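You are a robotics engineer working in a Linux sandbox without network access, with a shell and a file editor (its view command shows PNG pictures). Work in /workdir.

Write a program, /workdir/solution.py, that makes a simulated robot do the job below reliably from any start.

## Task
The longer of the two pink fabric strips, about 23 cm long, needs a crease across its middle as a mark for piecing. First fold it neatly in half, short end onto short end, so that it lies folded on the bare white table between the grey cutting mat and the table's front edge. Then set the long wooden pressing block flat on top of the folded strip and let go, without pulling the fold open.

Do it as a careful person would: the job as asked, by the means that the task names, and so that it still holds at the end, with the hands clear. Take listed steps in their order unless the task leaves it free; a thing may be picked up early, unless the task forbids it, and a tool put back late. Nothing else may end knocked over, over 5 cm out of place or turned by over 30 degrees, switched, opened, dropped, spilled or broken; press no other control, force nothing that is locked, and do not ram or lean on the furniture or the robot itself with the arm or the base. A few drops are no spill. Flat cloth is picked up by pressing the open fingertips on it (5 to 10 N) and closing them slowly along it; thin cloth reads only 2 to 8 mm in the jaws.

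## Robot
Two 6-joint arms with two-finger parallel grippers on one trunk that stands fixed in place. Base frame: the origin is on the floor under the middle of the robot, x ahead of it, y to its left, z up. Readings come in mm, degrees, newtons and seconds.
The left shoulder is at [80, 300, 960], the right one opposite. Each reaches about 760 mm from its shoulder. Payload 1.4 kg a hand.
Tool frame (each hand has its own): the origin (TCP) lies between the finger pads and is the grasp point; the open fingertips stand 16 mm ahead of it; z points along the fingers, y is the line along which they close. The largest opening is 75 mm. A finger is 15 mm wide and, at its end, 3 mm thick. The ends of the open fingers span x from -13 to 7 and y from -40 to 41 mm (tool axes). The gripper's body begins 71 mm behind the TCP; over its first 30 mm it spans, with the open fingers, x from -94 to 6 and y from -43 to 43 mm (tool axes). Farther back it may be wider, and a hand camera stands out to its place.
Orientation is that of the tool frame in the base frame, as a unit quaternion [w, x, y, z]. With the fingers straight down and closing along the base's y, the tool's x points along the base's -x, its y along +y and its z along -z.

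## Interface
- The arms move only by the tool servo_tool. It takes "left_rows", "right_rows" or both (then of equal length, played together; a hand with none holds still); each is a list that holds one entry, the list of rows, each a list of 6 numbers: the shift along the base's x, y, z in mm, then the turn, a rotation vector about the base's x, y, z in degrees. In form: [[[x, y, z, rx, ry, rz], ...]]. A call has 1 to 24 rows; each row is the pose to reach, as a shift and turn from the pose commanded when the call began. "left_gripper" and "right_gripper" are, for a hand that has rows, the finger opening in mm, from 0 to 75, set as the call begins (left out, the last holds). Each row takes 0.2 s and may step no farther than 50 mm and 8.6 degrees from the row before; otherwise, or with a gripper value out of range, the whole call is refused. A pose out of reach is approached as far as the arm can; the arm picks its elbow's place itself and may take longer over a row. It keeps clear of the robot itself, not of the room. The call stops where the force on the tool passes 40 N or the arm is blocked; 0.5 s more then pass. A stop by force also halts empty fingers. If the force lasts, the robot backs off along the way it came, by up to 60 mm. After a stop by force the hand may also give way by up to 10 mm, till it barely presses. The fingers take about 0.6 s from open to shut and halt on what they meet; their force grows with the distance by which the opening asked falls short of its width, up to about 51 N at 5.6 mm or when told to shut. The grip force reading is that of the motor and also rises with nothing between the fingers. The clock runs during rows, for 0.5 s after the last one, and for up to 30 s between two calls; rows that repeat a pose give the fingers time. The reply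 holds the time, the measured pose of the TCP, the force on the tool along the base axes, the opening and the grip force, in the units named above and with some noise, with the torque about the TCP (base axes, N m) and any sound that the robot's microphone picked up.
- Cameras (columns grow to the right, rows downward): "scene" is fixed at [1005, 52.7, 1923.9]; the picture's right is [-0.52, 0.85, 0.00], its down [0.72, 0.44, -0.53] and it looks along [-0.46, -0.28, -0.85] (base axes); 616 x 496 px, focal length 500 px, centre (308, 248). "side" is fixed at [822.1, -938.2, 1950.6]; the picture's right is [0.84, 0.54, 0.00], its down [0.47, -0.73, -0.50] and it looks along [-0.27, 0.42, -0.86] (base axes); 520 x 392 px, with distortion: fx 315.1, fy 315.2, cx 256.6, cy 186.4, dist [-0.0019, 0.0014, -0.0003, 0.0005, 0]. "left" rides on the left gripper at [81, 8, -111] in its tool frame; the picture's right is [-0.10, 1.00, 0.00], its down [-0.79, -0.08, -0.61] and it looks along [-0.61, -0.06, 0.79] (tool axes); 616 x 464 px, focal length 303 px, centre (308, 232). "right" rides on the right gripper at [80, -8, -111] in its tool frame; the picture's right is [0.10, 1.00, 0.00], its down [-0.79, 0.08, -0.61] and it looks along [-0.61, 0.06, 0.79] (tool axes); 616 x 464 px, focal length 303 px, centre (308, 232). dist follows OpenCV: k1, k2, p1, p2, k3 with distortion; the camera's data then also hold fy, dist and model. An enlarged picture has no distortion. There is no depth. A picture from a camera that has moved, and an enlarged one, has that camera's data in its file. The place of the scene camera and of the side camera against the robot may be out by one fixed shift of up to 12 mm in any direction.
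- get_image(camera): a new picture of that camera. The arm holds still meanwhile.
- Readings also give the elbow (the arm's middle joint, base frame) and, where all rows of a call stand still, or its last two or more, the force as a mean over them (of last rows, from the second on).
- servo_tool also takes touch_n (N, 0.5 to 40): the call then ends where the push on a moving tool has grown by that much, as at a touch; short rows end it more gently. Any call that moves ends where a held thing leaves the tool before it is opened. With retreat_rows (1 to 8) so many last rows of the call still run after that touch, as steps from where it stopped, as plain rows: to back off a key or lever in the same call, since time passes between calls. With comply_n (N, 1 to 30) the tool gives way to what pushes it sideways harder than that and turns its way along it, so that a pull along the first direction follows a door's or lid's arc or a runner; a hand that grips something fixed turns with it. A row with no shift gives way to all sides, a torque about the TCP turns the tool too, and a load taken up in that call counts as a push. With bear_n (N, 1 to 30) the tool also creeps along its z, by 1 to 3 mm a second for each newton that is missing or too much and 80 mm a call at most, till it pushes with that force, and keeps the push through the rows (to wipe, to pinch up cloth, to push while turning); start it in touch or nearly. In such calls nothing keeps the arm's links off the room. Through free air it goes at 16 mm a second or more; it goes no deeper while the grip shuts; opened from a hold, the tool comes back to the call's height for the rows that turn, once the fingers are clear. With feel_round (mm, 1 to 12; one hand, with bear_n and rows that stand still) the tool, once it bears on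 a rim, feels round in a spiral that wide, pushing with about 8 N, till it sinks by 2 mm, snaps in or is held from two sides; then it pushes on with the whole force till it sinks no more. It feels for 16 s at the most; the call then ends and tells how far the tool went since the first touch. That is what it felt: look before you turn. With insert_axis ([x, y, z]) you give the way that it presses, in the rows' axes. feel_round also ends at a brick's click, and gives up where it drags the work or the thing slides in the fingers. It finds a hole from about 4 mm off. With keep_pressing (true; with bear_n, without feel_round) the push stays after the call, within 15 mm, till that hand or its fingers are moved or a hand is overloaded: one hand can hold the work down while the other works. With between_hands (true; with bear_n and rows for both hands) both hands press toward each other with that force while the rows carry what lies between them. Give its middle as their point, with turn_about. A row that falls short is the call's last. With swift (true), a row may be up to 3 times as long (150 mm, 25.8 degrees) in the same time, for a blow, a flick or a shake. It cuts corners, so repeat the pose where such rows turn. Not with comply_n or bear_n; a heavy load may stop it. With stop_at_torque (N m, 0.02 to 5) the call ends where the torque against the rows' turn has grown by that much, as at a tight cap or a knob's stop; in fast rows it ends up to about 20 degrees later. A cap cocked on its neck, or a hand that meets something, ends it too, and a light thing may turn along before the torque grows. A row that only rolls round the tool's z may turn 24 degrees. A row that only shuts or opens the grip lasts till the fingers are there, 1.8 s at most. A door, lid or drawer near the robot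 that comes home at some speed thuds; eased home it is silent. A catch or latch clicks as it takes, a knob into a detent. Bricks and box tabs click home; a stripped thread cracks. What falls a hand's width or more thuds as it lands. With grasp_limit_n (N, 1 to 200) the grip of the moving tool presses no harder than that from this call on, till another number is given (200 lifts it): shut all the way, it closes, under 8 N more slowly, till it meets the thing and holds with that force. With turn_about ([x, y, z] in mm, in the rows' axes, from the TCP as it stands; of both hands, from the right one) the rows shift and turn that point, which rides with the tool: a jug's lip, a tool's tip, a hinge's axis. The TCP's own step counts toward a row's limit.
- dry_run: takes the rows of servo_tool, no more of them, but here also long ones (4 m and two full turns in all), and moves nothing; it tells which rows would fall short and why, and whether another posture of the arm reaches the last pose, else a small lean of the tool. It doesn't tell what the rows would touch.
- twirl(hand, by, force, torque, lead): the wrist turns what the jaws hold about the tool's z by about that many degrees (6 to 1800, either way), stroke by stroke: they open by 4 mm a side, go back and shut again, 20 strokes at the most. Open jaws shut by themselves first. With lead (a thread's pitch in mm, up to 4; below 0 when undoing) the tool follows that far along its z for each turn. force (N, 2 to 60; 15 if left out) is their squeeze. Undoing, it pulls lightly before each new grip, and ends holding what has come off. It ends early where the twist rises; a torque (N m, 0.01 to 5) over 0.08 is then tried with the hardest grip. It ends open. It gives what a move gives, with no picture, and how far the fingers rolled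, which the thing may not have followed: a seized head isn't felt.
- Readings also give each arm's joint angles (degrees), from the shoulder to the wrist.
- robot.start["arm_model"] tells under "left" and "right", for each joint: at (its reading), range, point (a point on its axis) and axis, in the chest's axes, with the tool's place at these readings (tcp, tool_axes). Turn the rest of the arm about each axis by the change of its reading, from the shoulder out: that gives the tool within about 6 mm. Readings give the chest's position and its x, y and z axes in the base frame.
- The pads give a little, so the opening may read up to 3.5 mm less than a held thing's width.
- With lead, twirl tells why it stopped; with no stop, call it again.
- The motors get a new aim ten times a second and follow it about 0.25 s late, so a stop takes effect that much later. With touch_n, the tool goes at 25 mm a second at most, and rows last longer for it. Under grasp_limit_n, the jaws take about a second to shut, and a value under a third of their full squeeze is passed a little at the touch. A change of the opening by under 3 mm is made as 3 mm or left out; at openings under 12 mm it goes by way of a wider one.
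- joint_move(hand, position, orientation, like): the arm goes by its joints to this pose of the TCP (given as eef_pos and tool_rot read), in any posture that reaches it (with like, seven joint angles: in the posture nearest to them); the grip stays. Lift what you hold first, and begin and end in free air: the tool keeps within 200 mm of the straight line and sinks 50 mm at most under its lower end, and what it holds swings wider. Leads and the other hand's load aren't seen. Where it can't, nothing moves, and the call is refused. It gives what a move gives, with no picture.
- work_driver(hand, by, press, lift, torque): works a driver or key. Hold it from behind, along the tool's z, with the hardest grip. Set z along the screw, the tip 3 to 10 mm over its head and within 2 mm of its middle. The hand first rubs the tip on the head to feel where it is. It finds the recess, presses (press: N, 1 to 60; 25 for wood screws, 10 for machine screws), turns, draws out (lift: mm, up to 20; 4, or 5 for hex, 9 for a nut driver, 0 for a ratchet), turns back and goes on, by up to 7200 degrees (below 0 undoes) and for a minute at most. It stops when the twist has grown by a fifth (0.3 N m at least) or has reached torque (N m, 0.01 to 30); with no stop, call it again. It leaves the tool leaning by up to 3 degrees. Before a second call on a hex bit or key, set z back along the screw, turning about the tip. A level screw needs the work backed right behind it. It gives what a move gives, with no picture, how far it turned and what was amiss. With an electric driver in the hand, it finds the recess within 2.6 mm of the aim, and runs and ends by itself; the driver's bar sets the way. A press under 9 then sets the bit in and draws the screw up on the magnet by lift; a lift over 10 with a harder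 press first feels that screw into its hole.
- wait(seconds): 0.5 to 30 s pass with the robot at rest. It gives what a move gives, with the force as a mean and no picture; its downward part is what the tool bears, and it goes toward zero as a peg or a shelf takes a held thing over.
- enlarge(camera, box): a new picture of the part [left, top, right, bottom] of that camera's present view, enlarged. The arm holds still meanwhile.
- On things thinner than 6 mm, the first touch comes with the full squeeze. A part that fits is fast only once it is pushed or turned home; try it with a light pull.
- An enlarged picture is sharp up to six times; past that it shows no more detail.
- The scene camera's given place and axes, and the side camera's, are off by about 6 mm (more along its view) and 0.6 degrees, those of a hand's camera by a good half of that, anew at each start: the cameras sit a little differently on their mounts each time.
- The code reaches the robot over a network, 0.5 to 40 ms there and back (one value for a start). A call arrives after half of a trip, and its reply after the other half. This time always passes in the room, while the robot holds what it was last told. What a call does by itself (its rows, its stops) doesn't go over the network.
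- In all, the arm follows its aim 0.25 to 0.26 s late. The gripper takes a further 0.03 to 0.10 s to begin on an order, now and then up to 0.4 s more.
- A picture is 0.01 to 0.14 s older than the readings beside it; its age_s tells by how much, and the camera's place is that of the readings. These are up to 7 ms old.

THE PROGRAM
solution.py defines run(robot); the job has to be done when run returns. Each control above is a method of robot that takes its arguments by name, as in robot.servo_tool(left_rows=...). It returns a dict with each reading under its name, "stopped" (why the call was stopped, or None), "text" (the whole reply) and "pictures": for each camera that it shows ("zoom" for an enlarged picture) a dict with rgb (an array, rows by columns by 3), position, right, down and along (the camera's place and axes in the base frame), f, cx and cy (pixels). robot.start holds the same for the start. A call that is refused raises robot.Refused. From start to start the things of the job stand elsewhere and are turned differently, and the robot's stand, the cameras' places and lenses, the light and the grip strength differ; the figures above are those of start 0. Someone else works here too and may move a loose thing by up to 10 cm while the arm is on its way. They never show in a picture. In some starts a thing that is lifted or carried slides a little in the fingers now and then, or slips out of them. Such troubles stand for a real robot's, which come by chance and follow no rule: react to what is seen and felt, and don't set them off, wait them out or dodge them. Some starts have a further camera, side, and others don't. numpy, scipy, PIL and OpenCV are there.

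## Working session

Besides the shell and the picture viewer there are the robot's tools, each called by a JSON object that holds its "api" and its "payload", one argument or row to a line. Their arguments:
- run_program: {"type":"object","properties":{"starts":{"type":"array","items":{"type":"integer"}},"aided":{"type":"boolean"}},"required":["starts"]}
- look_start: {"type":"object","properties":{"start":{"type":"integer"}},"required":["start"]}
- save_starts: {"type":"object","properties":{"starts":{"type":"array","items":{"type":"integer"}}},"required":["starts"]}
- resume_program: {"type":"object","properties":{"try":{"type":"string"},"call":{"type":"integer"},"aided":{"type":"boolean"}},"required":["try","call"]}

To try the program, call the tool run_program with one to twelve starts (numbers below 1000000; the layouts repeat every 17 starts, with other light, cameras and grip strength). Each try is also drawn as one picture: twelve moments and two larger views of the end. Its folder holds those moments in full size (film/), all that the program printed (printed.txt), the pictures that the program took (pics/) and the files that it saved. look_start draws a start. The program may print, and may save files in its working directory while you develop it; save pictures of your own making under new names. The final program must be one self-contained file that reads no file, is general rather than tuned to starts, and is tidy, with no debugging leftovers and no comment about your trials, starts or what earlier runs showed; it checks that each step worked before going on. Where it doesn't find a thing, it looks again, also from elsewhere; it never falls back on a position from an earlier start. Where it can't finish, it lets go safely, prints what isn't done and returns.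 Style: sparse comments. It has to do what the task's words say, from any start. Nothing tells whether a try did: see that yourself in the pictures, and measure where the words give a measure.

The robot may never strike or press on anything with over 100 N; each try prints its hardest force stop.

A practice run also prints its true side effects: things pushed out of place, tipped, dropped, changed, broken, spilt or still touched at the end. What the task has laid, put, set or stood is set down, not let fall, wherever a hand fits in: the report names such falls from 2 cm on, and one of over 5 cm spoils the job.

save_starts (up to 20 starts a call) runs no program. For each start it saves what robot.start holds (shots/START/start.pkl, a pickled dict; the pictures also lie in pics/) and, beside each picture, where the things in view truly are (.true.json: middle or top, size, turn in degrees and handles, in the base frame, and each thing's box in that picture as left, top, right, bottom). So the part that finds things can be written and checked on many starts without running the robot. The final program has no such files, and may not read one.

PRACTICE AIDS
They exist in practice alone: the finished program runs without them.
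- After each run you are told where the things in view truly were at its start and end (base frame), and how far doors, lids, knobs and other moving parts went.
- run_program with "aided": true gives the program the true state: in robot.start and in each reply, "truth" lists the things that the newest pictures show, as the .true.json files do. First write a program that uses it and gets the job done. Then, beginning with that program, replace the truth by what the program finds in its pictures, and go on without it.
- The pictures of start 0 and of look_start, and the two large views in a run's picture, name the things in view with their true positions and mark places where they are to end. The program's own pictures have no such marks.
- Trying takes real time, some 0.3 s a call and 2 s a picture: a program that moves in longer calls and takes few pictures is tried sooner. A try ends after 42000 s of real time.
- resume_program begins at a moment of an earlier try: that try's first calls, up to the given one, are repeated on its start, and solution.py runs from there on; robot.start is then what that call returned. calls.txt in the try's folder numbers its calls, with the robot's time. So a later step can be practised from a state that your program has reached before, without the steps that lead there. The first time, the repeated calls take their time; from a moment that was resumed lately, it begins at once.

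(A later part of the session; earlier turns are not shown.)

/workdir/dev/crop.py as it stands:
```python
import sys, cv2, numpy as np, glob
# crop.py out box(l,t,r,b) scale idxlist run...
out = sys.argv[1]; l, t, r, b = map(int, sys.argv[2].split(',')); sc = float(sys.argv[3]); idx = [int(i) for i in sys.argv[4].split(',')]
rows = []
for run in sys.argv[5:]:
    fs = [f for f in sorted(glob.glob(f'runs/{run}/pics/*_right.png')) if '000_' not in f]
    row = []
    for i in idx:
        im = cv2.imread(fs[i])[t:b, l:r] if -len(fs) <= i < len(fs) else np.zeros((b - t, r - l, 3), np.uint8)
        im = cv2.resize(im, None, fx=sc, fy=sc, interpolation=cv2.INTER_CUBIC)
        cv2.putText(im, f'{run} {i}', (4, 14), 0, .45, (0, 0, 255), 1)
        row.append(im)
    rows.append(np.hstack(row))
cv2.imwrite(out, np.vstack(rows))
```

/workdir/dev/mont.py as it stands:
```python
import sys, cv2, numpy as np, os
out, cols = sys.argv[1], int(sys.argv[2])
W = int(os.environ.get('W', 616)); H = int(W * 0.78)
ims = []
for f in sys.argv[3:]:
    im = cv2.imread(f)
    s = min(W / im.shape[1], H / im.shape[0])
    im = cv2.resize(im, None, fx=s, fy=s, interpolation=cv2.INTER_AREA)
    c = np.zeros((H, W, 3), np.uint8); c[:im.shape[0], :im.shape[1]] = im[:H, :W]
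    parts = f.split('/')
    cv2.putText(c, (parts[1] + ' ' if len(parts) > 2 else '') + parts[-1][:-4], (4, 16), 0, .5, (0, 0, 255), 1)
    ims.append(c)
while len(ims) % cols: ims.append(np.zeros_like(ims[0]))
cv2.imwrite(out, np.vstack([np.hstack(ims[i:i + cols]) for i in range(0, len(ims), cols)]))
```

```bash
cd /workdir && cut -c1-230 runs/010_start0/log.txt
```

```text
  #1 get_image scene
    TRUE long pink ([[458, -436, 880], [520, -425, 880], [482, -204, 880], [420, -207, 880]], 880)
    TRUE wooden pr ([446, 33, 900], 71, 0)
> open_strip -> [[468.0, -216.4, 880.8], [406.4, -219.9, 880.8], [446.5, -450.2, 880.8], [508.8, -438.9, 880.8]] 
  #2 enlarge scene
> open_strip -> [[473.4, -212.1, 888.9], [410.5, -215.5, 888.9], [451.0, -446.1, 888.9], [514.0, -434.2, 888.9]] 
  #3 get_image side
> open_strip -> [[477.9, -190.3, 848.1], [417.4, -192.3, 848.1], [454.8, -424.3, 848.1], [516.9, -411.9, 848.1]] 
  #4 enlarge side
> open_strip -> [[484.2, -196.7, 858.6], [421.7, -199.4, 858.6], [460.1, -430.3, 858.6], [522.8, -419.3, 858.6]] 
  #5 t=2.7 r n=9 d=[194.9 135.9 -15.5   1.8 -17.7  10.3] g=None b=None tcp=[427.3, -329.1, 1018.9] F=[-6.1, -0.5, -3.3] w=74.9/0.1  
  #6 get_image right
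> fit_strip -> True ends=([455.1, -201.7, 880.2], [495.6, -428.1, 880.2]) skew=[-0.   0.1 -0.6] tip=[ 432.1 -328.3 1003.7]
> white_edge -> ([304.3, -314.9, 880.2], [1.0, 0.0, 0.0]) 
> white_edge -> ([310.4, -317.8, 880.2], [1.0, 0.0, 0.0]) 
> white_edge -> ([572.3, -314.9, 880.2], [-1.0, -0.0, -0.0]) 
> white_edge -> ([566.3, -314.9, 880.2], [-1.0, -0.0, -0.0]) 
> find_block -> ([447.2, 39.6, 880.2], 70.90, 0.85) 
> find_block -> ([449.6, 34.6, 880.2], 71.31, 0.79) 
> best_block -> ([447.2, 39.6, 880.2], 70.90, 0.85) 
> survey -> None 
  #7 t=4.4 r n=4 d=[ 56.6 -41.2 -58.1  -1.    5.5   0.8] g=26.0 b=None tcp=[487.0, -369.0, 963.8] F=[-9.3, 2.3, -3.2] w=26.1/0.0  
    TRUE pink rule ([[834, -579, 885], [860, -610, 884], [868, -610, 885], [838, -575, 885]], 885)
  #8 get_image right
> fit_strip -> True ends=([492.9, -432.7, 879.7], [452.4, -206.3, 879.7]) skew=[-0.2  0.2 -0.5] tip=[ 490.5 -368.4  948.2]
  #9 t=6.0 r n=5 d=[  3.  -55.5 -50.5   1.    1.    0.1] g=None b=None tcp=[492.9, -423.0, 915.8] F=[2.0, 0.3, 2.3] w=26.1/0.1  
  #10 t=6.7 r n=1 d=[-2.9 -1.5 -2.5  0.7  0.   0. ] g=None b=None tcp=[489.5, -424.4, 911.1] F=[5.6, -1.8, 1.7] w=26.1/0.1  
  #11 get_image right
> fit_strip -> True ends=([490.4, -433.2, 880.0], [449.9, -206.8, 880.0]) skew=[-0.1  0.3 -0.3] tip=[ 492.7 -423.4  895.5]
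  #12 t=7.5 r n=1 d=[-2.  -0.4 -4.5 -0.5 -0.4 -0.4] g=None b=None tcp=[487.0, -423.6, 900.6] F=[5.0, -1.1, 0.2] w=26.1/0.0  
  #13 t=8.2 r n=1 d=[ 0.5 -1.2  6.  -0.6 -1.  -0.2] g=None b=None tcp=[486.6, -423.7, 903.6] F=[8.6, -2.4, 1.5] w=26.1/0.1  
  #14 t=10.0 r n=6 d=[0. 0. 0. 0. 0. 0.] g=None b=7.0 tcp=[485.6, -423.4, 898.8] F=[8.95, -2.76, 3.22] w=26.1/0.1  
    TRUE long pink ([[458, -436, 880], [521, -425, 880], [482, -204, 880], [419, -207, 880]], 880)
  #15 t=11.7 r n=6 d=[0. 0. 0. 0. 0. 0.] g=None b=7.0 tcp=[485.1, -423.5, 898.6] F=[6.77, -1.72, 6.76] w=26.1/0.2  
  #16 get_image right
> fit_strip -> True ends=([489.6, -433.9, 881.6], [449.1, -207.5, 881.6]) skew=[ 0.3 -0.  -0.4] tip=[ 489.1 -422.8  883.1]
  #17 t=14.5 r n=8 d=[0. 0. 0. 0. 0. 0.] g=0.0 b=7.0 tcp=[485.0, -422.3, 898.2] F=[4.59, -1.08, 9.0] w=1.6/51.1  
    TRUE long pink ([[470, -439, 889], [513, -427, 880], [472, -213, 880], [410, -219, 880]], 892)
> pinch -> 1.50 ends=([489.6, -433.9, 881.6], [449.1, -207.5, 881.6]) skew=[ 0.3 -0.  -0.4] tip=[ 489.2 -421.5  882.8]
  #18 t=16.4 r n=7 d=[-1.6 12.7 49.1 -1.   3.4 -0. ] g=None b=None tcp=[474.7, -409.9, 928.1] F=[-11.0, 2.9, -3.3] w=1.6/50.9  
    TRUE long pink ([[453, -426, 919], [501, -416, 907], [477, -210, 880], [414, -211, 880]], 922)
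  #19 t=19.1 r n=11 d=[-7.1 88.9 57.2 -0.3 -2.1 -0.1] g=None b=None tcp=[468.6, -321.8, 976.1] F=[-6.3, -0.8, -4.3] w=1.6/51.0  
    TRUE long pink ([[450, -341, 968], [496, -330, 955], [476, -210, 880], [414, -211, 880]], 970)
  #20 get_image right
    TRUE long pink ([[451, -341, 968], [496, -330, 955], [476, -210, 880], [414, -211, 880]], 970)
> fit_far_end -> True ends=([481.2, -435.7, 881.6], [447.8, -208.2, 881.6]) skew=[ 0.3 -0.  -0.4] tip=[ 471.5 -321.2  960.4]
  #21 t=21.5 r n=9 d=[-14.7  59.  -36.8  -0.4  -1.4  -1.7] g=None b=None tcp=[454.2, -264.2, 942.7] F=[4.9, 0.5, 1.7] w=1.6/51.4  
    TRUE long pink ([[436, -284, 934], [483, -273, 922], [476, -210, 880], [414, -211, 880]], 935)
  #22 get_image right
> fit_far_end -> True ends=([479.6, -435.4, 881.6], [446.8, -207.8, 881.6]) skew=[ 0.3 -0.  -0.4] tip=[ 457.5 -263.8  927.1]
  #23 t=24.1 r n=10 d=[ -5.2  28.5 -34.4   0.2   0.1  -0.4] g=None b=None tcp=[449.2, -233.5, 911.9] F=[3.3, 0.5, 1.1] w=1.6/51.0  
    TRUE long pink ([[430, -253, 903], [478, -243, 892], [476, -210, 880], [414, -211, 880]], 905)
  #24 t=24.9 r n=1 d=[-0.2 -2.2 -3.6 -0.   0.5  0.1] g=None b=None tcp=[448.0, -235.5, 908.9] F=[-3.3, 0.4, -1.0] w=1.6/50.9  
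    TRUE long pink ([[429, -254, 901], [477, -242, 889], [476, -210, 880], [414, -211, 880]], 902)
  #25 get_image right
> overhang -> -4.46 
  #26 t=25.6 r n=1 d=[ 0.3  4.5 -0.6  0.   0.2  0.1] g=None b=None tcp=[448.8, -233.0, 909.9] F=[-4.6, -1.6, -0.9] w=1.6/51.5  
    TRUE long pink ([[430, -253, 901], [478, -242, 890], [477, -210, 880], [414, -211, 880]], 903)
  #27 t=26.3 r n=1 d=[-0.5  2.  -1.6 -0.   0.4  0.1] g=None b=None tcp=[449.0, -230.5, 908.6] F=[-5.3, -1.2, -1.5] w=1.6/50.9  
    TRUE long pink ([[430, -250, 900], [478, -240, 889], [477, -210, 880], [414, -211, 880]], 902)
  #28 get_image right
> overhang -> 1.78 
  #29 t=28.8 r n=4 d=[0. 0. 0. 0. 0. 0.] g=22.0 b=None tcp=[449.1, -231.3, 909.0] F=[0.13, 0.05, -0.06] w=21.4/0.0  
    TRUE long pink ([[420, -228, 904], [480, -223, 900], [476, -210, 880], [414, -211, 880]], 904)
  #30 t=30.9 r n=8 d=[ 0.  0. 60.  0.  0.  0.] g=None b=None tcp=[446.4, -230.2, 960.7] F=[-3.9, -1.5, -3.5] w=21.4/0.1  
    TRUE long pink ([[418, -218, 891], [478, -212, 891], [476, -210, 880], [414, -211, 880]], 893)
> carry_over -> None 
  #31 t=31.9 r n=2 d=[ 27.6 -14.   -3.4   0.2  -1.3  -0. ] g=None b=None tcp=[476.2, -242.3, 964.0] F=[3.2, 0.7, 0.6] w=21.4/0.0  
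  #32 get_image right
> overhang -> -0.08 
> inspect_fold -> ([455.0, -264.7, 881.6], [-0.1, 1.0, 0.0], -0.08, 0) 
> fold_strip -> ([455.0, -264.7, 881.6], [-0.1, 1.0, 0.0], -0.08, 0) 
> plan_grasp -> (right, 70.90, 26, 0, 0) 
  #33 t=33.2 r n=1 d=[0.  0.  8.2 0.  0.  0. ] g=75.0 b=None tcp=[477.0, -242.5, 973.8] F=[-4.9, 0.4, -1.9] w=74.9/0.0  
  #34 t=36.1 r n=11 d=[-42.  247.    3.8   8.8  -9.7  62.7] g=None b=None tcp=[434.8, 2.9, 979.3] F=[-8.7, -6.4, -5.0] w=74.9/0.0  
    TRUE wooden pr ([361, 78, 900], 71, 0)
  #35 get_image right
> find_block -> ([355.4, 85.6, 882.4], 72.15, 0.71) 
  #36 t=38.6 r n=9 d=[-88.6  54.4 -14.6   0.4  -0.    1.8] g=None b=None tcp=[347.0, 57.2, 957.7] F=[5.8, 4.9, 0.0] w=74.9/0.2  
  #37 t=39.3 r n=1 d=[-0.8  0.1  7.   0.5 -0.9 -0.8] g=None b=None tcp=[346.7, 57.6, 964.4] F=[7.6, 7.3, 3.1] w=74.9/0.1  
  #38 get_image right
> find_block -> ([360.7, 97.5, 883.4], 71.73, 0.87) 
  #39 t=40.7 r n=3 d=[  7.2  19.5 -15.6   0.1   0.   -0.4] g=None b=None tcp=[350.5, 74.1, 954.6] F=[-5.5, -7.1, -3.1] w=74.9/0.1  
  #40 t=41.4 r n=1 d=[ 3.4  3.  -5.8 -0.4  0.2 -0.1] g=None b=None tcp=[354.9, 78.8, 948.2] F=[-2.9, -3.9, -0.4] w=74.9/0.1  
  #41 get_image right
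> find_block -> ([360.7, 96.8, 881.9], 71.62, 0.96) 
  #42 t=43.0 r n=4 d=[  2.1   6.9 -20.9  -0.2   0.3  -0.1] g=None b=None tcp=[359.8, 87.6, 931.9] F=[0.4, -0.1, 1.2] w=74.9/0.1  
  #43 t=44.3 r n=4 d=[ -0.    6.4 -22.6  -0.4   0.5   0.1] g=None b=None tcp=[360.3, 93.6, 910.7] F=[-2.0, -3.0, 1.3] w=74.9/0.0  
  #44 t=46.2 r n=6 d=[0. 0. 0. 0. 0. 0.] g=0.0 b=None tcp=[360.1, 93.6, 909.8] F=[-2.43, -3.78, 0.73] w=60.8/51.1  
    TRUE wooden pr ([360, 78, 900], 71, 0)
> pick_block -> True 
  #45 t=47.8 r n=5 d=[ 0.  0. 26.  0.  0. -0.] g=None b=None tcp=[354.7, 87.1, 919.2] F=[-5.2, -5.7, -4.8] w=60.8/50.5  
    TRUE wooden pr ([354, 71, 909], 71, 2)
  #46 t=49.1 r n=4 d=[ 5.4  6.5 16.6  2.1 -1.7  0. ] g=None b=None tcp=[358.6, 92.4, 928.2] F=[-4.7, -4.6, -6.1] w=60.8/50.9  
    TRUE wooden pr ([358, 77, 917], 71, 1)
  #47 t=50.0 r n=2 d=[ 1.5  1.2  7.6  1.1 -0.8  0. ] g=None b=None tcp=[360.2, 94.8, 930.5] F=[-1.5, -2.1, -4.6] w=60.8/50.9  
    TRUE wooden pr ([360, 79, 919], 71, 0)
  #48 get_image right
  #49 t=55.4 r n=24 d=[  85.2 -325.7    4.7    0.3    0.2   23.5] g=None b=None tcp=[445.1, -226.2, 948.6] F=[-5.0, 1.5, -4.6] w=60.5/49.8  
    TRUE wooden pr ([444, -235, 939], 95, 7)
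  #50 t=56.5 r n=3 d=[ 10.7 -40.6   0.6   0.    0.    2.9] g=None b=None tcp=[457.9, -263.9, 951.9] F=[-7.3, 1.5, -5.6] w=60.5/49.4  
    TRUE wooden pr ([458, -271, 942], 98, 8)
  #51 t=57.4 r n=2 d=[ -1.8  -7.7 -16.1  -2.9  -0.   -0. ] g=None b=None tcp=[458.7, -270.4, 935.9] F=[6.7, -0.5, -0.4] w=60.5/50.1  
    TRUE wooden pr ([459, -278, 926], 98, 6)
  #52 get_image right
  #53 t=58.6 r n=3 d=[ -2.6  -1.2 -14.1  -0.7  -0.2  -0. ] g=None b=None tcp=[456.2, -273.5, 918.8] F=[5.4, 0.1, -1.4] w=60.5/49.8  
    TRUE long pink ([[409, -222, 891], [468, -212, 891], [476, -210, 880], [414, -211, 880]], 891)
    TRUE wooden pr ([456, -281, 909], 98, 6)
  #54 t=59.3 r n=1 d=[-0.1  1.9  3.   0.2 -0.5 -0.1] g=None b=None tcp=[456.0, -273.3, 918.8] F=[5.9, -0.4, -1.7] w=60.5/50.6  
    TRUE wooden pr ([456, -281, 909], 98, 5)
  #55 t=61.0 r n=6 d=[0. 0. 0. 0. 0. 0.] g=None b=4 tcp=[455.4, -272.8, 912.0] F=[8.43, -0.68, 0.3] w=60.5/49.4  
    TRUE long pink ([[406, -221, 890], [456, -211, 886], [476, -210, 880], [414, -211, 880]], 890)
    TRUE wooden pr ([455, -282, 904], 98, 2)
  #56 t=62.8 r n=6 d=[0. 0. 0. 0. 0. 0.] g=None b=4 tcp=[454.3, -272.6, 907.8] F=[7.24, -0.62, 3.4] w=60.5/49.7  
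    TRUE long pink ([[411, -221, 880], [455, -213, 881], [476, -211, 880], [414, -211, 880]], 881)
    TRUE wooden pr ([454, -281, 901], 98, 1)
  #57 t=64.5 r n=6 d=[0. 0. 0. 0. 0. 0.] g=None b=4 tcp=[454.1, -272.7, 907.9] F=[5.94, -0.65, 5.42] w=60.5/50.2  
  #58 get_image right
  #59 t=66.7 r n=5 d=[0. 0. 0. 0. 0. 0.] g=75.0 b=None tcp=[454.2, -272.6, 908.4] F=[0.95, 0.05, 0.37] w=74.9/0.1  
    TRUE long pink ([[411, -221, 881], [455, -214, 881], [476, -210, 880], [414, -211, 880]], 881)
    TRUE wooden pr ([455, -281, 901], 98, 0)
  #60 get_image right
  #61 t=69.2 r n=10 d=[  0.8 -32.6  67.6   0.    0.    0. ] g=None b=None tcp=[446.2, -302.4, 968.5] F=[-8.6, 2.2, -3.5] w=74.9/0.0  
    TRUE wooden pr ([455, -282, 901], 98, 0)
  #62 get_image right
> set_block -> None 
  #63 t=73.2 r n=17 d=[-208.6 -159.6   66.1  -21.3   19.9  -96.7] g=None b=None tcp=[240.4, -463.9, 1028.4] F=[2.3, -0.3, -0.8] w=74.9/0.0  
  #64 enlarge scene
  #65 enlarge side
> find_block -> ([459.8, -277.4, 881.6], 98.65, 0.92) 
> find_block -> ([461.4, -280.3, 881.6], 98.74, 0.79) 
> best_block -> ([459.8, -277.4, 881.6], 98.65, 0.92) 
> do -> None 
cpu 1.9
```

View /workdir/runs/010_start0/film.png

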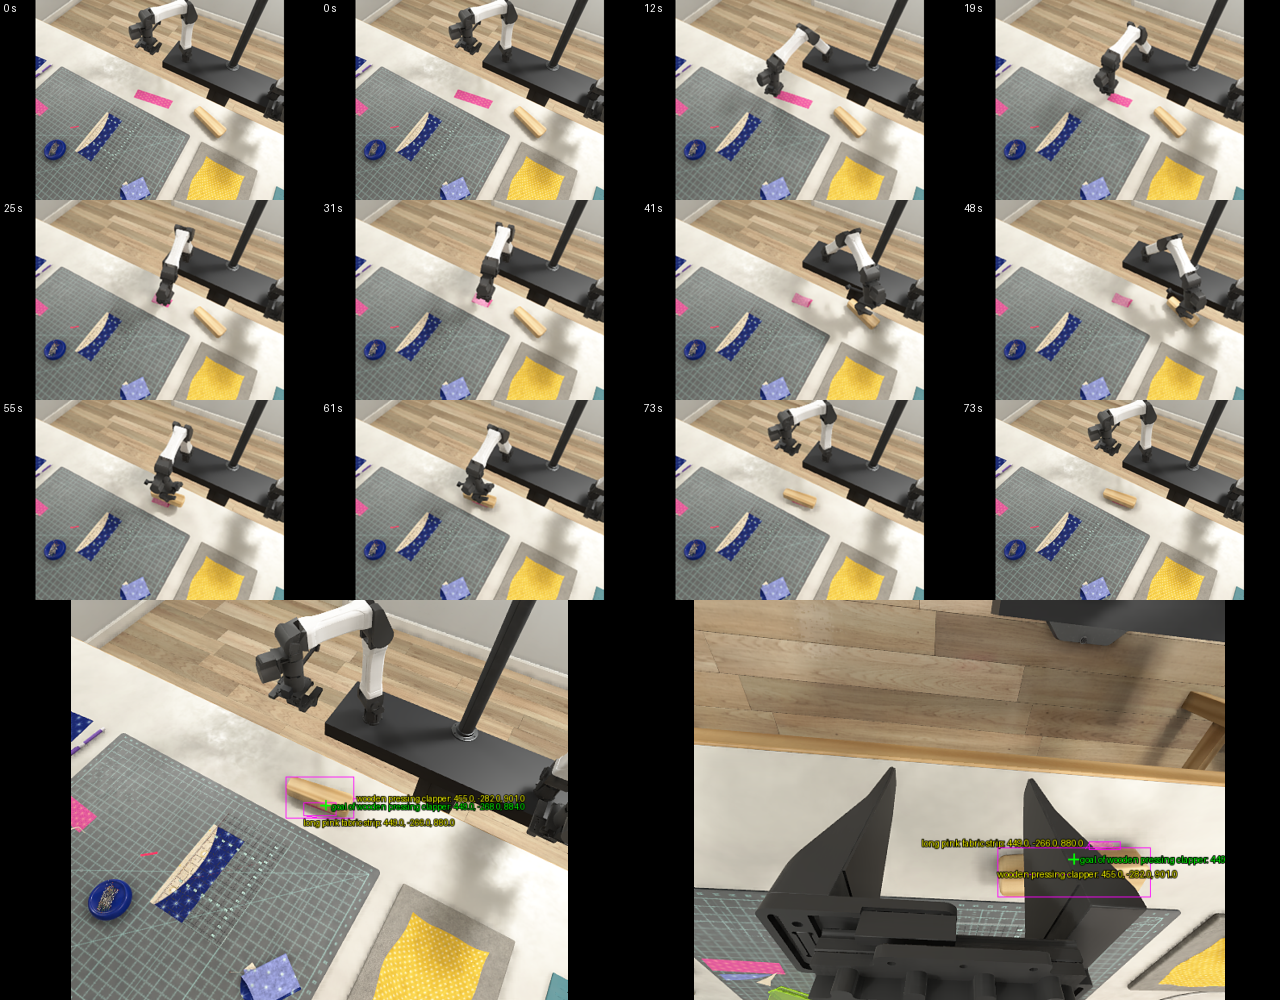

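```bash
cd /workdir && ls runs/010_start0/pics/*_right.png | tr '\n' ' ' && W=616 python3 dev/mont.py tmp/m.png 3 runs/010_start0/pics/0{25,29,32,37,41,44,48,56,61}_right.png
```

```text
runs/010_start0/pics/000_right.png runs/010_start0/pics/006_right.png runs/010_start0/pics/008_right.png runs/010_start0/pics/012_right.png runs/010_start0/pics/018_right.png runs/010_start0/pics/023_right.png runs/010_start0/pics/025_right.png runs/010_start0/pics/029_right.png runs/010_start0/pics/032_right.png runs/010_start0/pics/037_right.png runs/010_start0/pics/041_right.png runs/010_start0/pics/044_right.png runs/010_start0/pics/048_right.png runs/010_start0/pics/056_right.png runs/010_start0/pics/061_right.png runs/010_start0/pics/068_right.png runs/010_start0/pics/071_right.png runs/010_start0/pics/073_right.png 
```

View /workdir/tmp/m.png

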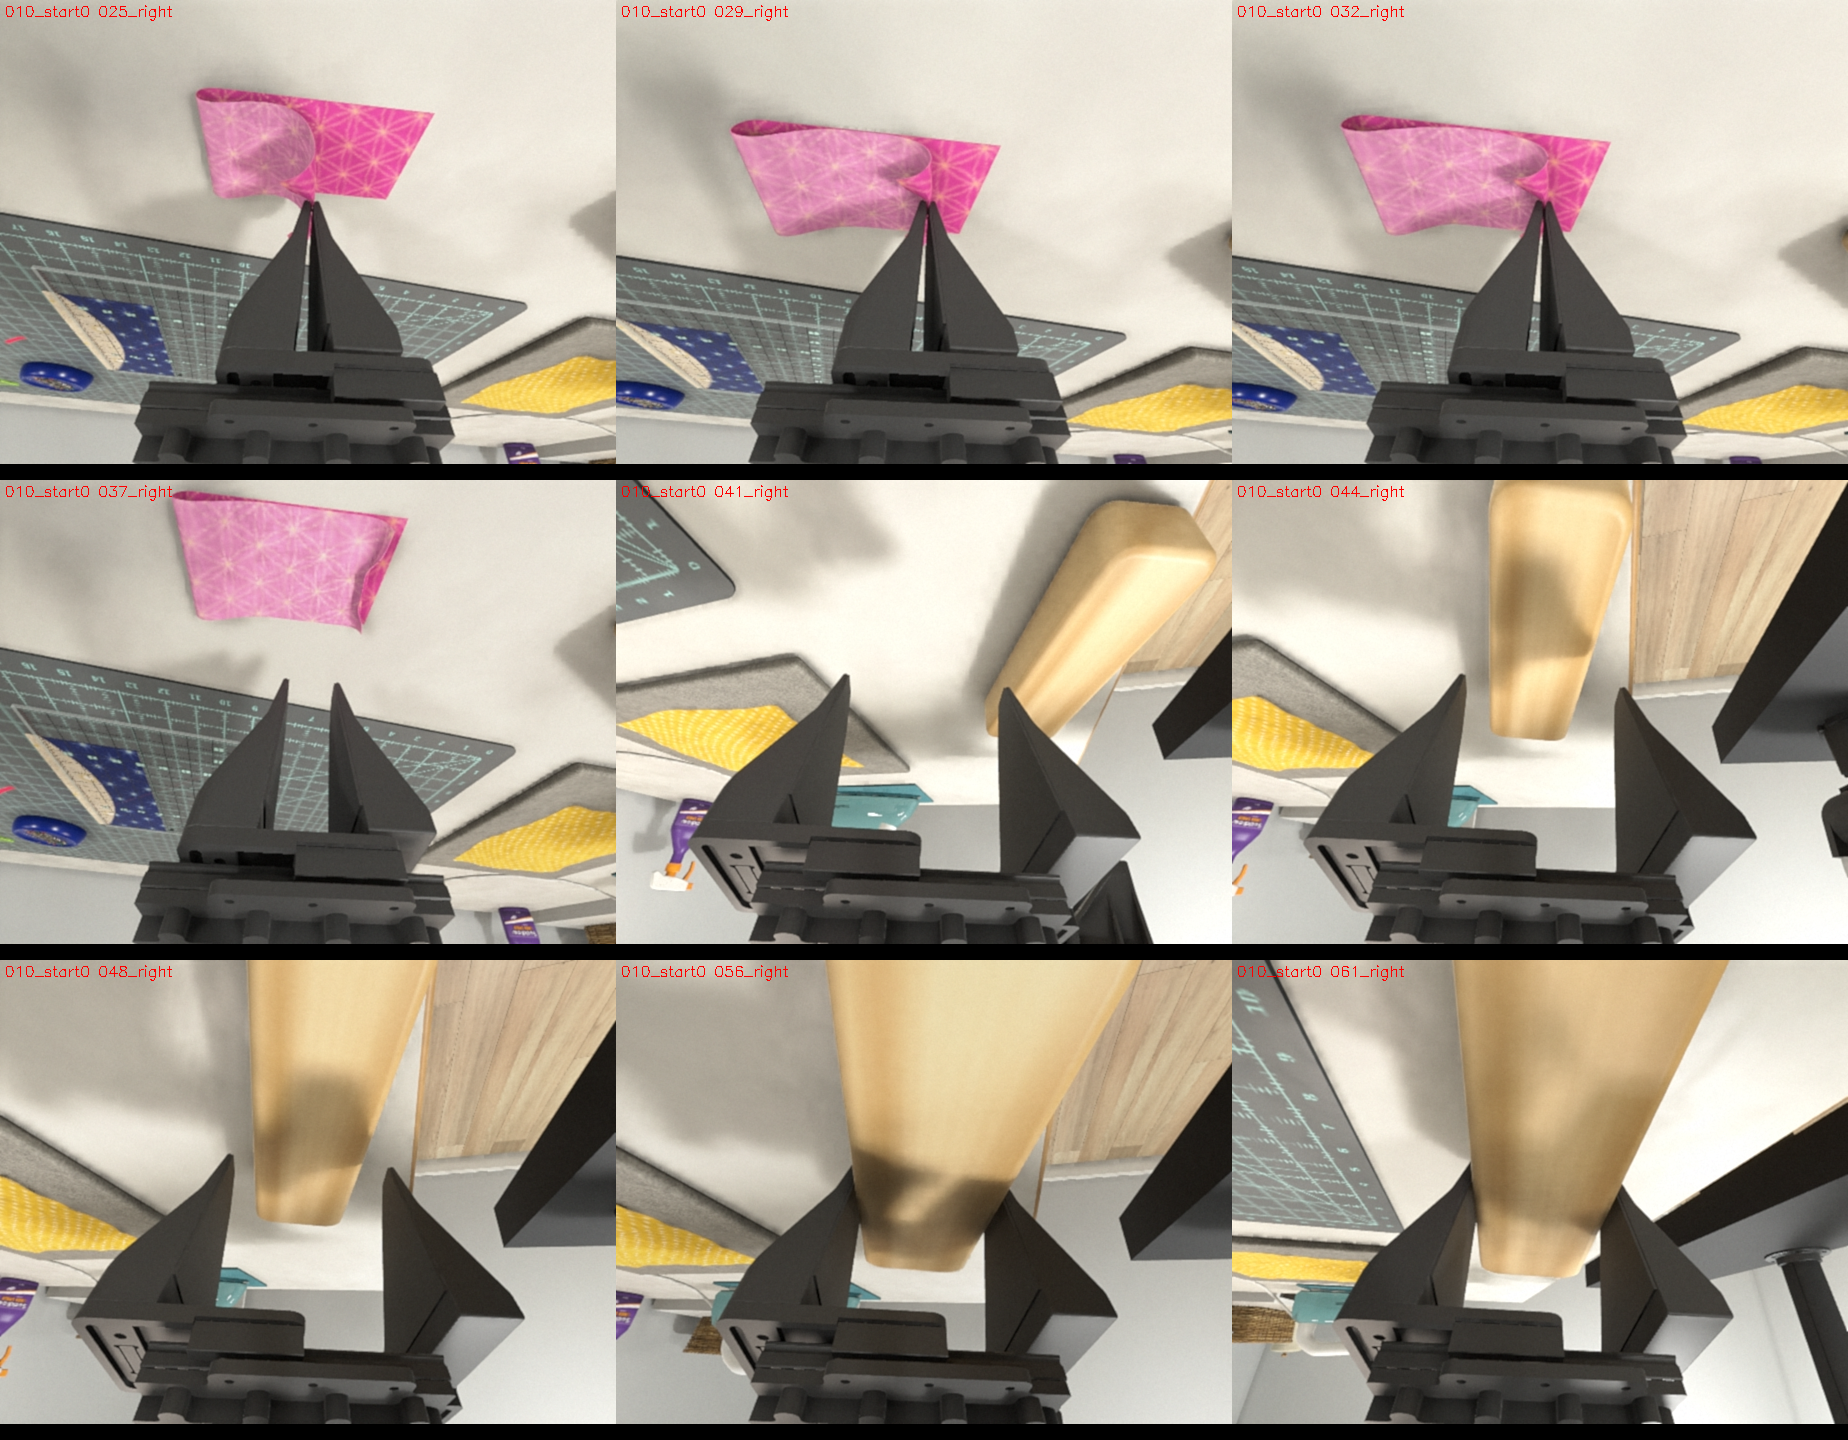

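```bash
cd /workdir && cat dev/e5.py | head -80; ls runs/007_start0 runs/006_start0; cut -c1-200 runs/007_start0/printed.txt | head -40
```

```text
VAR = [dict(lev=.8, roll=0, more=-42, f=2), dict(lev=.8, roll=0, more=-42, f=5), dict(lev=.8, roll=0, more=-42, f=0)]
def see_strip(A, C):
    pic = look(A)
    m = blob_near(pink_mask(pic['rgb']), project(pic, C.mean(0)))
    p, n = outline(pic['rgb'], m, pinkness(pic['rgb']))
    x, e, c = fit_hand(pic, A.tip(), C, p, n)
    E = Rot.from_rotvec(x[3:], degrees=True).as_matrix()
    log('fit', x, round(e, 2), c, 'roll', round(np.degrees((E @ A.R)[2, 1]), 1))
    return x[:3], E
def run(robot):
    V = VAR[variant(robot, [0, 10, 17])]
    print(V)
    A = Hand(robot, 'right')
    C = np.array(truth(robot.start, 'pink')['own_corners'])
    e0, e1 = C[:2].mean(0), C[2:].mean(0)
    L = np.linalg.norm(e1 - e0)
    u = (e1 - e0) / L
    n = np.cross(u, [0, 0, 1])
    yaw = np.degrees(np.arctan2(u[1], u[0])) - 90
    Rw = Rot.from_rotvec(n * V['lev'], degrees=True).as_matrix() @ down_R(yaw, -12)
    OPEN, EDGE = V.get('open', 26), V.get('edge', -4)
    A.move([385, -420, 990], Rw, grip=75)
    calibrate(A)
    A.move(e0 + u * 60 + [10, 0, 70], Rw, grip=OPEN)
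    d, E = see_strip(A, C)
    g = e0 + u * (OPEN / 2 + EDGE)
    A.goto(g + d + [0, 0, 15], E.T @ Rw, n=1)
    d2, E2 = see_strip(A, C)
    d[1] = d2[1]
    A.goto(g + d + [0, 0, 12], E.T @ Rw, n=1, tag='hover')
    ax = -.35 * n - [0, 0, 1]
    ax = list(map(float, ax / np.linalg.norm(ax)))
    land(A, insert_axis=ax)
    d2, E2 = see_strip(A, C)
    z0 = A.tip()[2]
    A.move(hold=8, bear_n=7, grip=0, tag='close', insert_axis=ax)
    print('roll', round(np.degrees((E2 @ A.R)[2, 1]), 1), 'w', A.w)
    look(A)
    g = A.tip()
    a = OPEN / 2 + EDGE
    D = L - 2 * a + V.get('more', -12)
    R = E.T @ Rw
    A.move(g + [0, 0, 45] + u * 10, R, step=8)
    A.move(g + u * D / 2 + [0, 0, 85], R, step=10, tag='mid')
    look(A)
    R2 = Rot.from_rotvec(-n * np.radians(V['roll'])).as_matrix() @ R
    A.move(g + u * (D - 25) + [0, 0, 45], R2, step=10, astep=4)
    A.goto(g + u * D + [0, 0, 8 + V['roll'] / 6], R2, step=5, n=1, tag='down')
    look(A)
    A.move(hold=4, grip=20, tag='open')
    look(A)
    A.move(A.tip() - R2[:, 2] * 50 + [0, 0, 10], R2, step=8, tag='up')
    A.move(g + u * (D - 50) + [-20, 0, 60], R)
    look(A)
    c = np.array(truth(A.last, 'pink')['own_corners']); print(c.tolist())
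    top, bot = c[:2].mean(0), c[2:].mean(0)
    P = top - u * 25; P[2] = z0
    if V['f']:
        A.goto(P + [0, 0, 20], R, n=1, grip=0)
        land(A, force=V['f'], insert_axis=ax)
        look(A)
        t0 = A.tip()
        A.move(t0 + u * 25 + n * 10, step=3, bear_n=V['f'], insert_axis=ax, tag='slide')
        look(A)
    else:
        P = top - u * 9; P[2] = z0
        A.goto(P + [0, 0, 20], R, n=1, grip=30)
        land(A, force=5, insert_axis=ax)
        look(A)
        A.move(hold=8, bear_n=5, grip=0, tag='close', insert_axis=ax)
        look(A)
    A.move(A.tip() + [0, 0, 50], R, step=8)
    look(A)
    dump()
runs/006_start0:
calls.txt
film
film.png
log.pkl
log.txt
pics
printed.txt
solution.py

runs/007_start0:
calls.txt
film
film.png
log.pkl
log.txt
pics
printed.txt
solution.py
{'lev': 0.8, 'roll': 0, 'more': -42, 'f': 2}
roll 0.8 w 1.6
[[427.0, -241.0, 890.0], [487.0, -239.0, 891.0], [484.0, -217.0, 880.0], [421.0, -215.0, 880.0]]
```

```bash
cd /workdir && grep -n "TRUE\|overhang\|find_block\|pick_block" runs/010_start14/log.txt | cut -c1-170 | tail -52; cat runs/010_start0/calls.txt | sed -n '28,36p' | cut -c1-200; python3 -c "
import json;d=json.load(open('shots/0/pics/000_scene.true.json')) if False else None
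import glob
f=glob.glob('shots/0/**/*scene*.true.json',recursive=True)[0]
d=json.load(open(f))
for o in (d if isinstance(d,list) else d.get('things',d)):
    if 'pink f' in str(o) or 'clapper' in str(o): print(o)
"
```

```text
2:    TRUE long pink ([[458, -436, 880], [520, -425, 880], [482, -204, 880], [420, -207, 880]], 880)
3:    TRUE wooden pr ([417, -139, 900], -112, 0)
18:> find_block -> ([416.8, -138.5, 881.2], -112.79, 0.67) 
19:> find_block -> ([416.9, -134.4, 881.2], -111.40, 0.82) 
23:    TRUE pink rule ([[834, -579, 885], [860, -610, 884], [868, -610, 885], [838, -575, 885]], 885)
33:    TRUE long pink ([[458, -436, 880], [521, -425, 880], [482, -204, 880], [420, -207, 880]], 880)
38:    TRUE long pink ([[465, -439, 880], [515, -426, 880], [481, -217, 880], [420, -207, 880]], 889)
41:    TRUE long pink ([[456, -436, 893], [508, -423, 890], [481, -212, 880], [420, -207, 880]], 900)
43:    TRUE long pink ([[465, -490, 894], [518, -477, 890], [475, -268, 880], [413, -274, 880]], 901)
45:    TRUE long pink ([[468, -480, 932], [522, -468, 927], [476, -277, 880], [414, -284, 880]], 938)
47:    TRUE long pink ([[462, -396, 965], [509, -381, 957], [476, -277, 880], [414, -284, 880]], 969)
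51:    TRUE long pink ([[443, -357, 926], [489, -337, 917], [476, -277, 880], [414, -284, 880]], 930)
55:    TRUE long pink ([[435, -332, 896], [483, -311, 888], [475, -277, 880], [414, -284, 880]], 900)
57:> overhang -> -3.57 
59:    TRUE long pink ([[435, -328, 895], [483, -308, 887], [475, -277, 880], [414, -284, 880]], 899)
61:> overhang -> -1.77 
63:    TRUE long pink ([[419, -300, 890], [478, -284, 890], [476, -277, 880], [414, -284, 880]], 893)
68:> overhang -> -4.82 
75:> find_block -> ([416.1, -131.7, 879.4], -111.82, 0.94) 
79:> find_block -> ([416.4, -129.6, 879.6], -111.92, 0.95) 
83:> find_block -> ([417.2, -127.3, 878.9], -111.94, 0.96) 
87:    TRUE wooden pr ([418, -139, 900], -112, 0)
88:> pick_block -> True 
90:    TRUE wooden pr ([415, -140, 914], -112, 1)
92:    TRUE wooden pr ([417, -138, 921], -112, 1)
96:    TRUE wooden pr ([463, -330, 933], -74, 4)
98:    TRUE wooden pr ([465, -334, 928], -75, 2)
101:    TRUE long pink ([[419, -300, 890], [478, -284, 890], [476, -277, 880], [414, -284, 880]], 891)
102:    TRUE wooden pr ([467, -335, 912], -75, 2)
104:    TRUE long pink ([[428, -295, 881], [472, -286, 881], [476, -277, 880], [414, -283, 880]], 881)
105:    TRUE wooden pr ([466, -336, 901], -75, 1)
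107:    TRUE wooden pr ([465, -336, 901], -74, 1)
110:    TRUE wooden pr ([466, -336, 901], -74, 0)
118:> find_block -> ([467.9, -333.8, 883.1], 286.25, 0.79) 
119:> find_block -> ([468.7, -333.6, 883.1], 285.50, 0.89) 
28 26.4 s get_image
29 28.8 s servo_tool
30 30.9 s servo_tool
31 31.9 s servo_tool
32 31.9 s get_image
33 33.2 s servo_tool
34 36.1 s servo_tool
35 36.1 s get_image
36 38.6 s servo_tool
{'name': 'long pink fabric strip', 'centre': [470.0, -318.0, 880.0], 'corners': [[520.0, -425.0, 880.0], [482.0, -204.0, 880.0], [420.0, -207.0, 880.0], [458.0, -436.0, 880.0]], 'top_z': 880.0, 'own_corners': [[458.0, -436.0, 880.0], [520.0, -425.0, 880.0], [482.0, -204.0, 880.0], [420.0, -207.0, 880.0]], 'lies_open': 1.0, 'box': [243, 222, 341, 270]}
{'name': 'wooden pressing clapper', 'centre': [446.0, 33.0, 900.0], 'size': [200.0, 67.0, 40.0], 'yaw': 71.0, 'tilt': 0, 'foot_top_z': [880.0, 920.0], 'box': [391, 263, 474, 343]}
```

```bash
cd /workdir && grep -n -A8 "def variant" dev/lib*.py | head -30; cat dev/e4.py | sed -n '1,3p;28,56p'; for r in 0 10 17 5 6 9; do cut -c1-160 runs/006_start$r/printed.txt | head -5; done
```

```text
dev/lib1.py:81:def variant(robot, starts):
dev/lib1.py-82-    pos = {0: 1005.0, 5: 1195.5, 6: 672.1, 8: 1238.1, 9: 860.7, 10: 472.2, 12: 1070.6, 15: 1129.1, 17: 1264.7}
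dev/lib1.py-83-    x = robot.start['pictures']['scene']['position'][0]
dev/lib1.py-84-    return min(range(len(starts)), key=lambda i: abs(pos[starts[i]] - x))
VAR = [dict(lev=.8, roll=0), dict(lev=-.7, roll=25), dict(lev=2, roll=45),
       dict(lev=.8, roll=45), dict(lev=.8, roll=25), dict(lev=3.2, roll=55)]
def see_strip(A, C):
    A.goto(g + d + [0, 0, 15], E.T @ Rw, n=1)
    d2, E2 = see_strip(A, C)
    d[1] = d2[1]
    A.goto(g + d + [0, 0, 12], E.T @ Rw, n=1, tag='hover')
    ax = -.35 * n - [0, 0, 1]
    ax = list(map(float, ax / np.linalg.norm(ax)))
    land(A, insert_axis=ax)
    d2, E2 = see_strip(A, C)
    z0 = A.tip()[2]
    A.move(hold=8, bear_n=7, grip=0, tag='close', insert_axis=ax)
    print('roll', round(np.degrees((E2 @ A.R)[2, 1]), 1), 'w', A.w)
    look(A)
    g = A.tip()
    a = OPEN / 2 + EDGE
    D = L - 2 * a + V.get('more', -12)
    R = E.T @ Rw
    A.move(g + [0, 0, 45] + u * 10, R, step=8)
    A.move(g + u * D / 2 + [0, 0, 85], R, step=10, tag='mid')
    look(A)
    R2 = Rot.from_rotvec(-n * np.radians(V['roll'])).as_matrix() @ R
    A.move(g + u * (D - 25) + [0, 0, 45], R2, step=10, astep=4)
    A.goto(g + u * D + [0, 0, 8 + V['roll'] / 6], R2, step=5, n=1, tag='down')
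    look(A)
    A.move(hold=4, grip=20, tag='open')
    look(A)
    A.move(A.tip() - R2[:, 2] * 50 + [0, 0, 10], R2, step=8, tag='up')
    A.move(g + u * (D - 50) + [-20, 0, 60], R)
    look(A)
    dump()
{'lev': 0.8, 'roll': 0}
roll 0.6 w 1.6
{'lev': 0.8, 'roll': 25}
roll -0.2 w 1.6
{'lev': 3.2, 'roll': 55}
roll 2.5 w 1.4
{'lev': -0.7, 'roll': 25}
roll -1.4 w 1.6
{'lev': 2, 'roll': 45}
roll 1.4 w 1.4
{'lev': 0.8, 'roll': 45}
roll -0.2 w 1.6
```

```bash
cd /workdir && ls runs/007_start0/pics/*_right.png | wc -l && python3 dev/crop.py tmp/m.png 200,90,440,270 2 5,6,8,9 007_start0 007_start10 007_start17 && python3 - <<'E'
import cv2
a=cv2.imread('/workdir/runs/010_start0/pics/037_right.png')[0:180,150:450]
import glob
fs=sorted(glob.glob('/workdir/runs/010_start14/pics/*_right.png'))
print([f[-13:-10] for f in fs])
b=cv2.imread(fs[9])[0:180,150:450]
cv2.imwrite('/workdir/tmp/m2.png',cv2.resize(cv2.hconcat([a,b]),None,fx=3,fy=3,interpolation=cv2.INTER_CUBIC))
E
```

```text
13
['000', '006', '008', '012', '018', '025', '028', '030', '032', '037', '040', '044', '047', '056', '059', '064', '067', '069']
```

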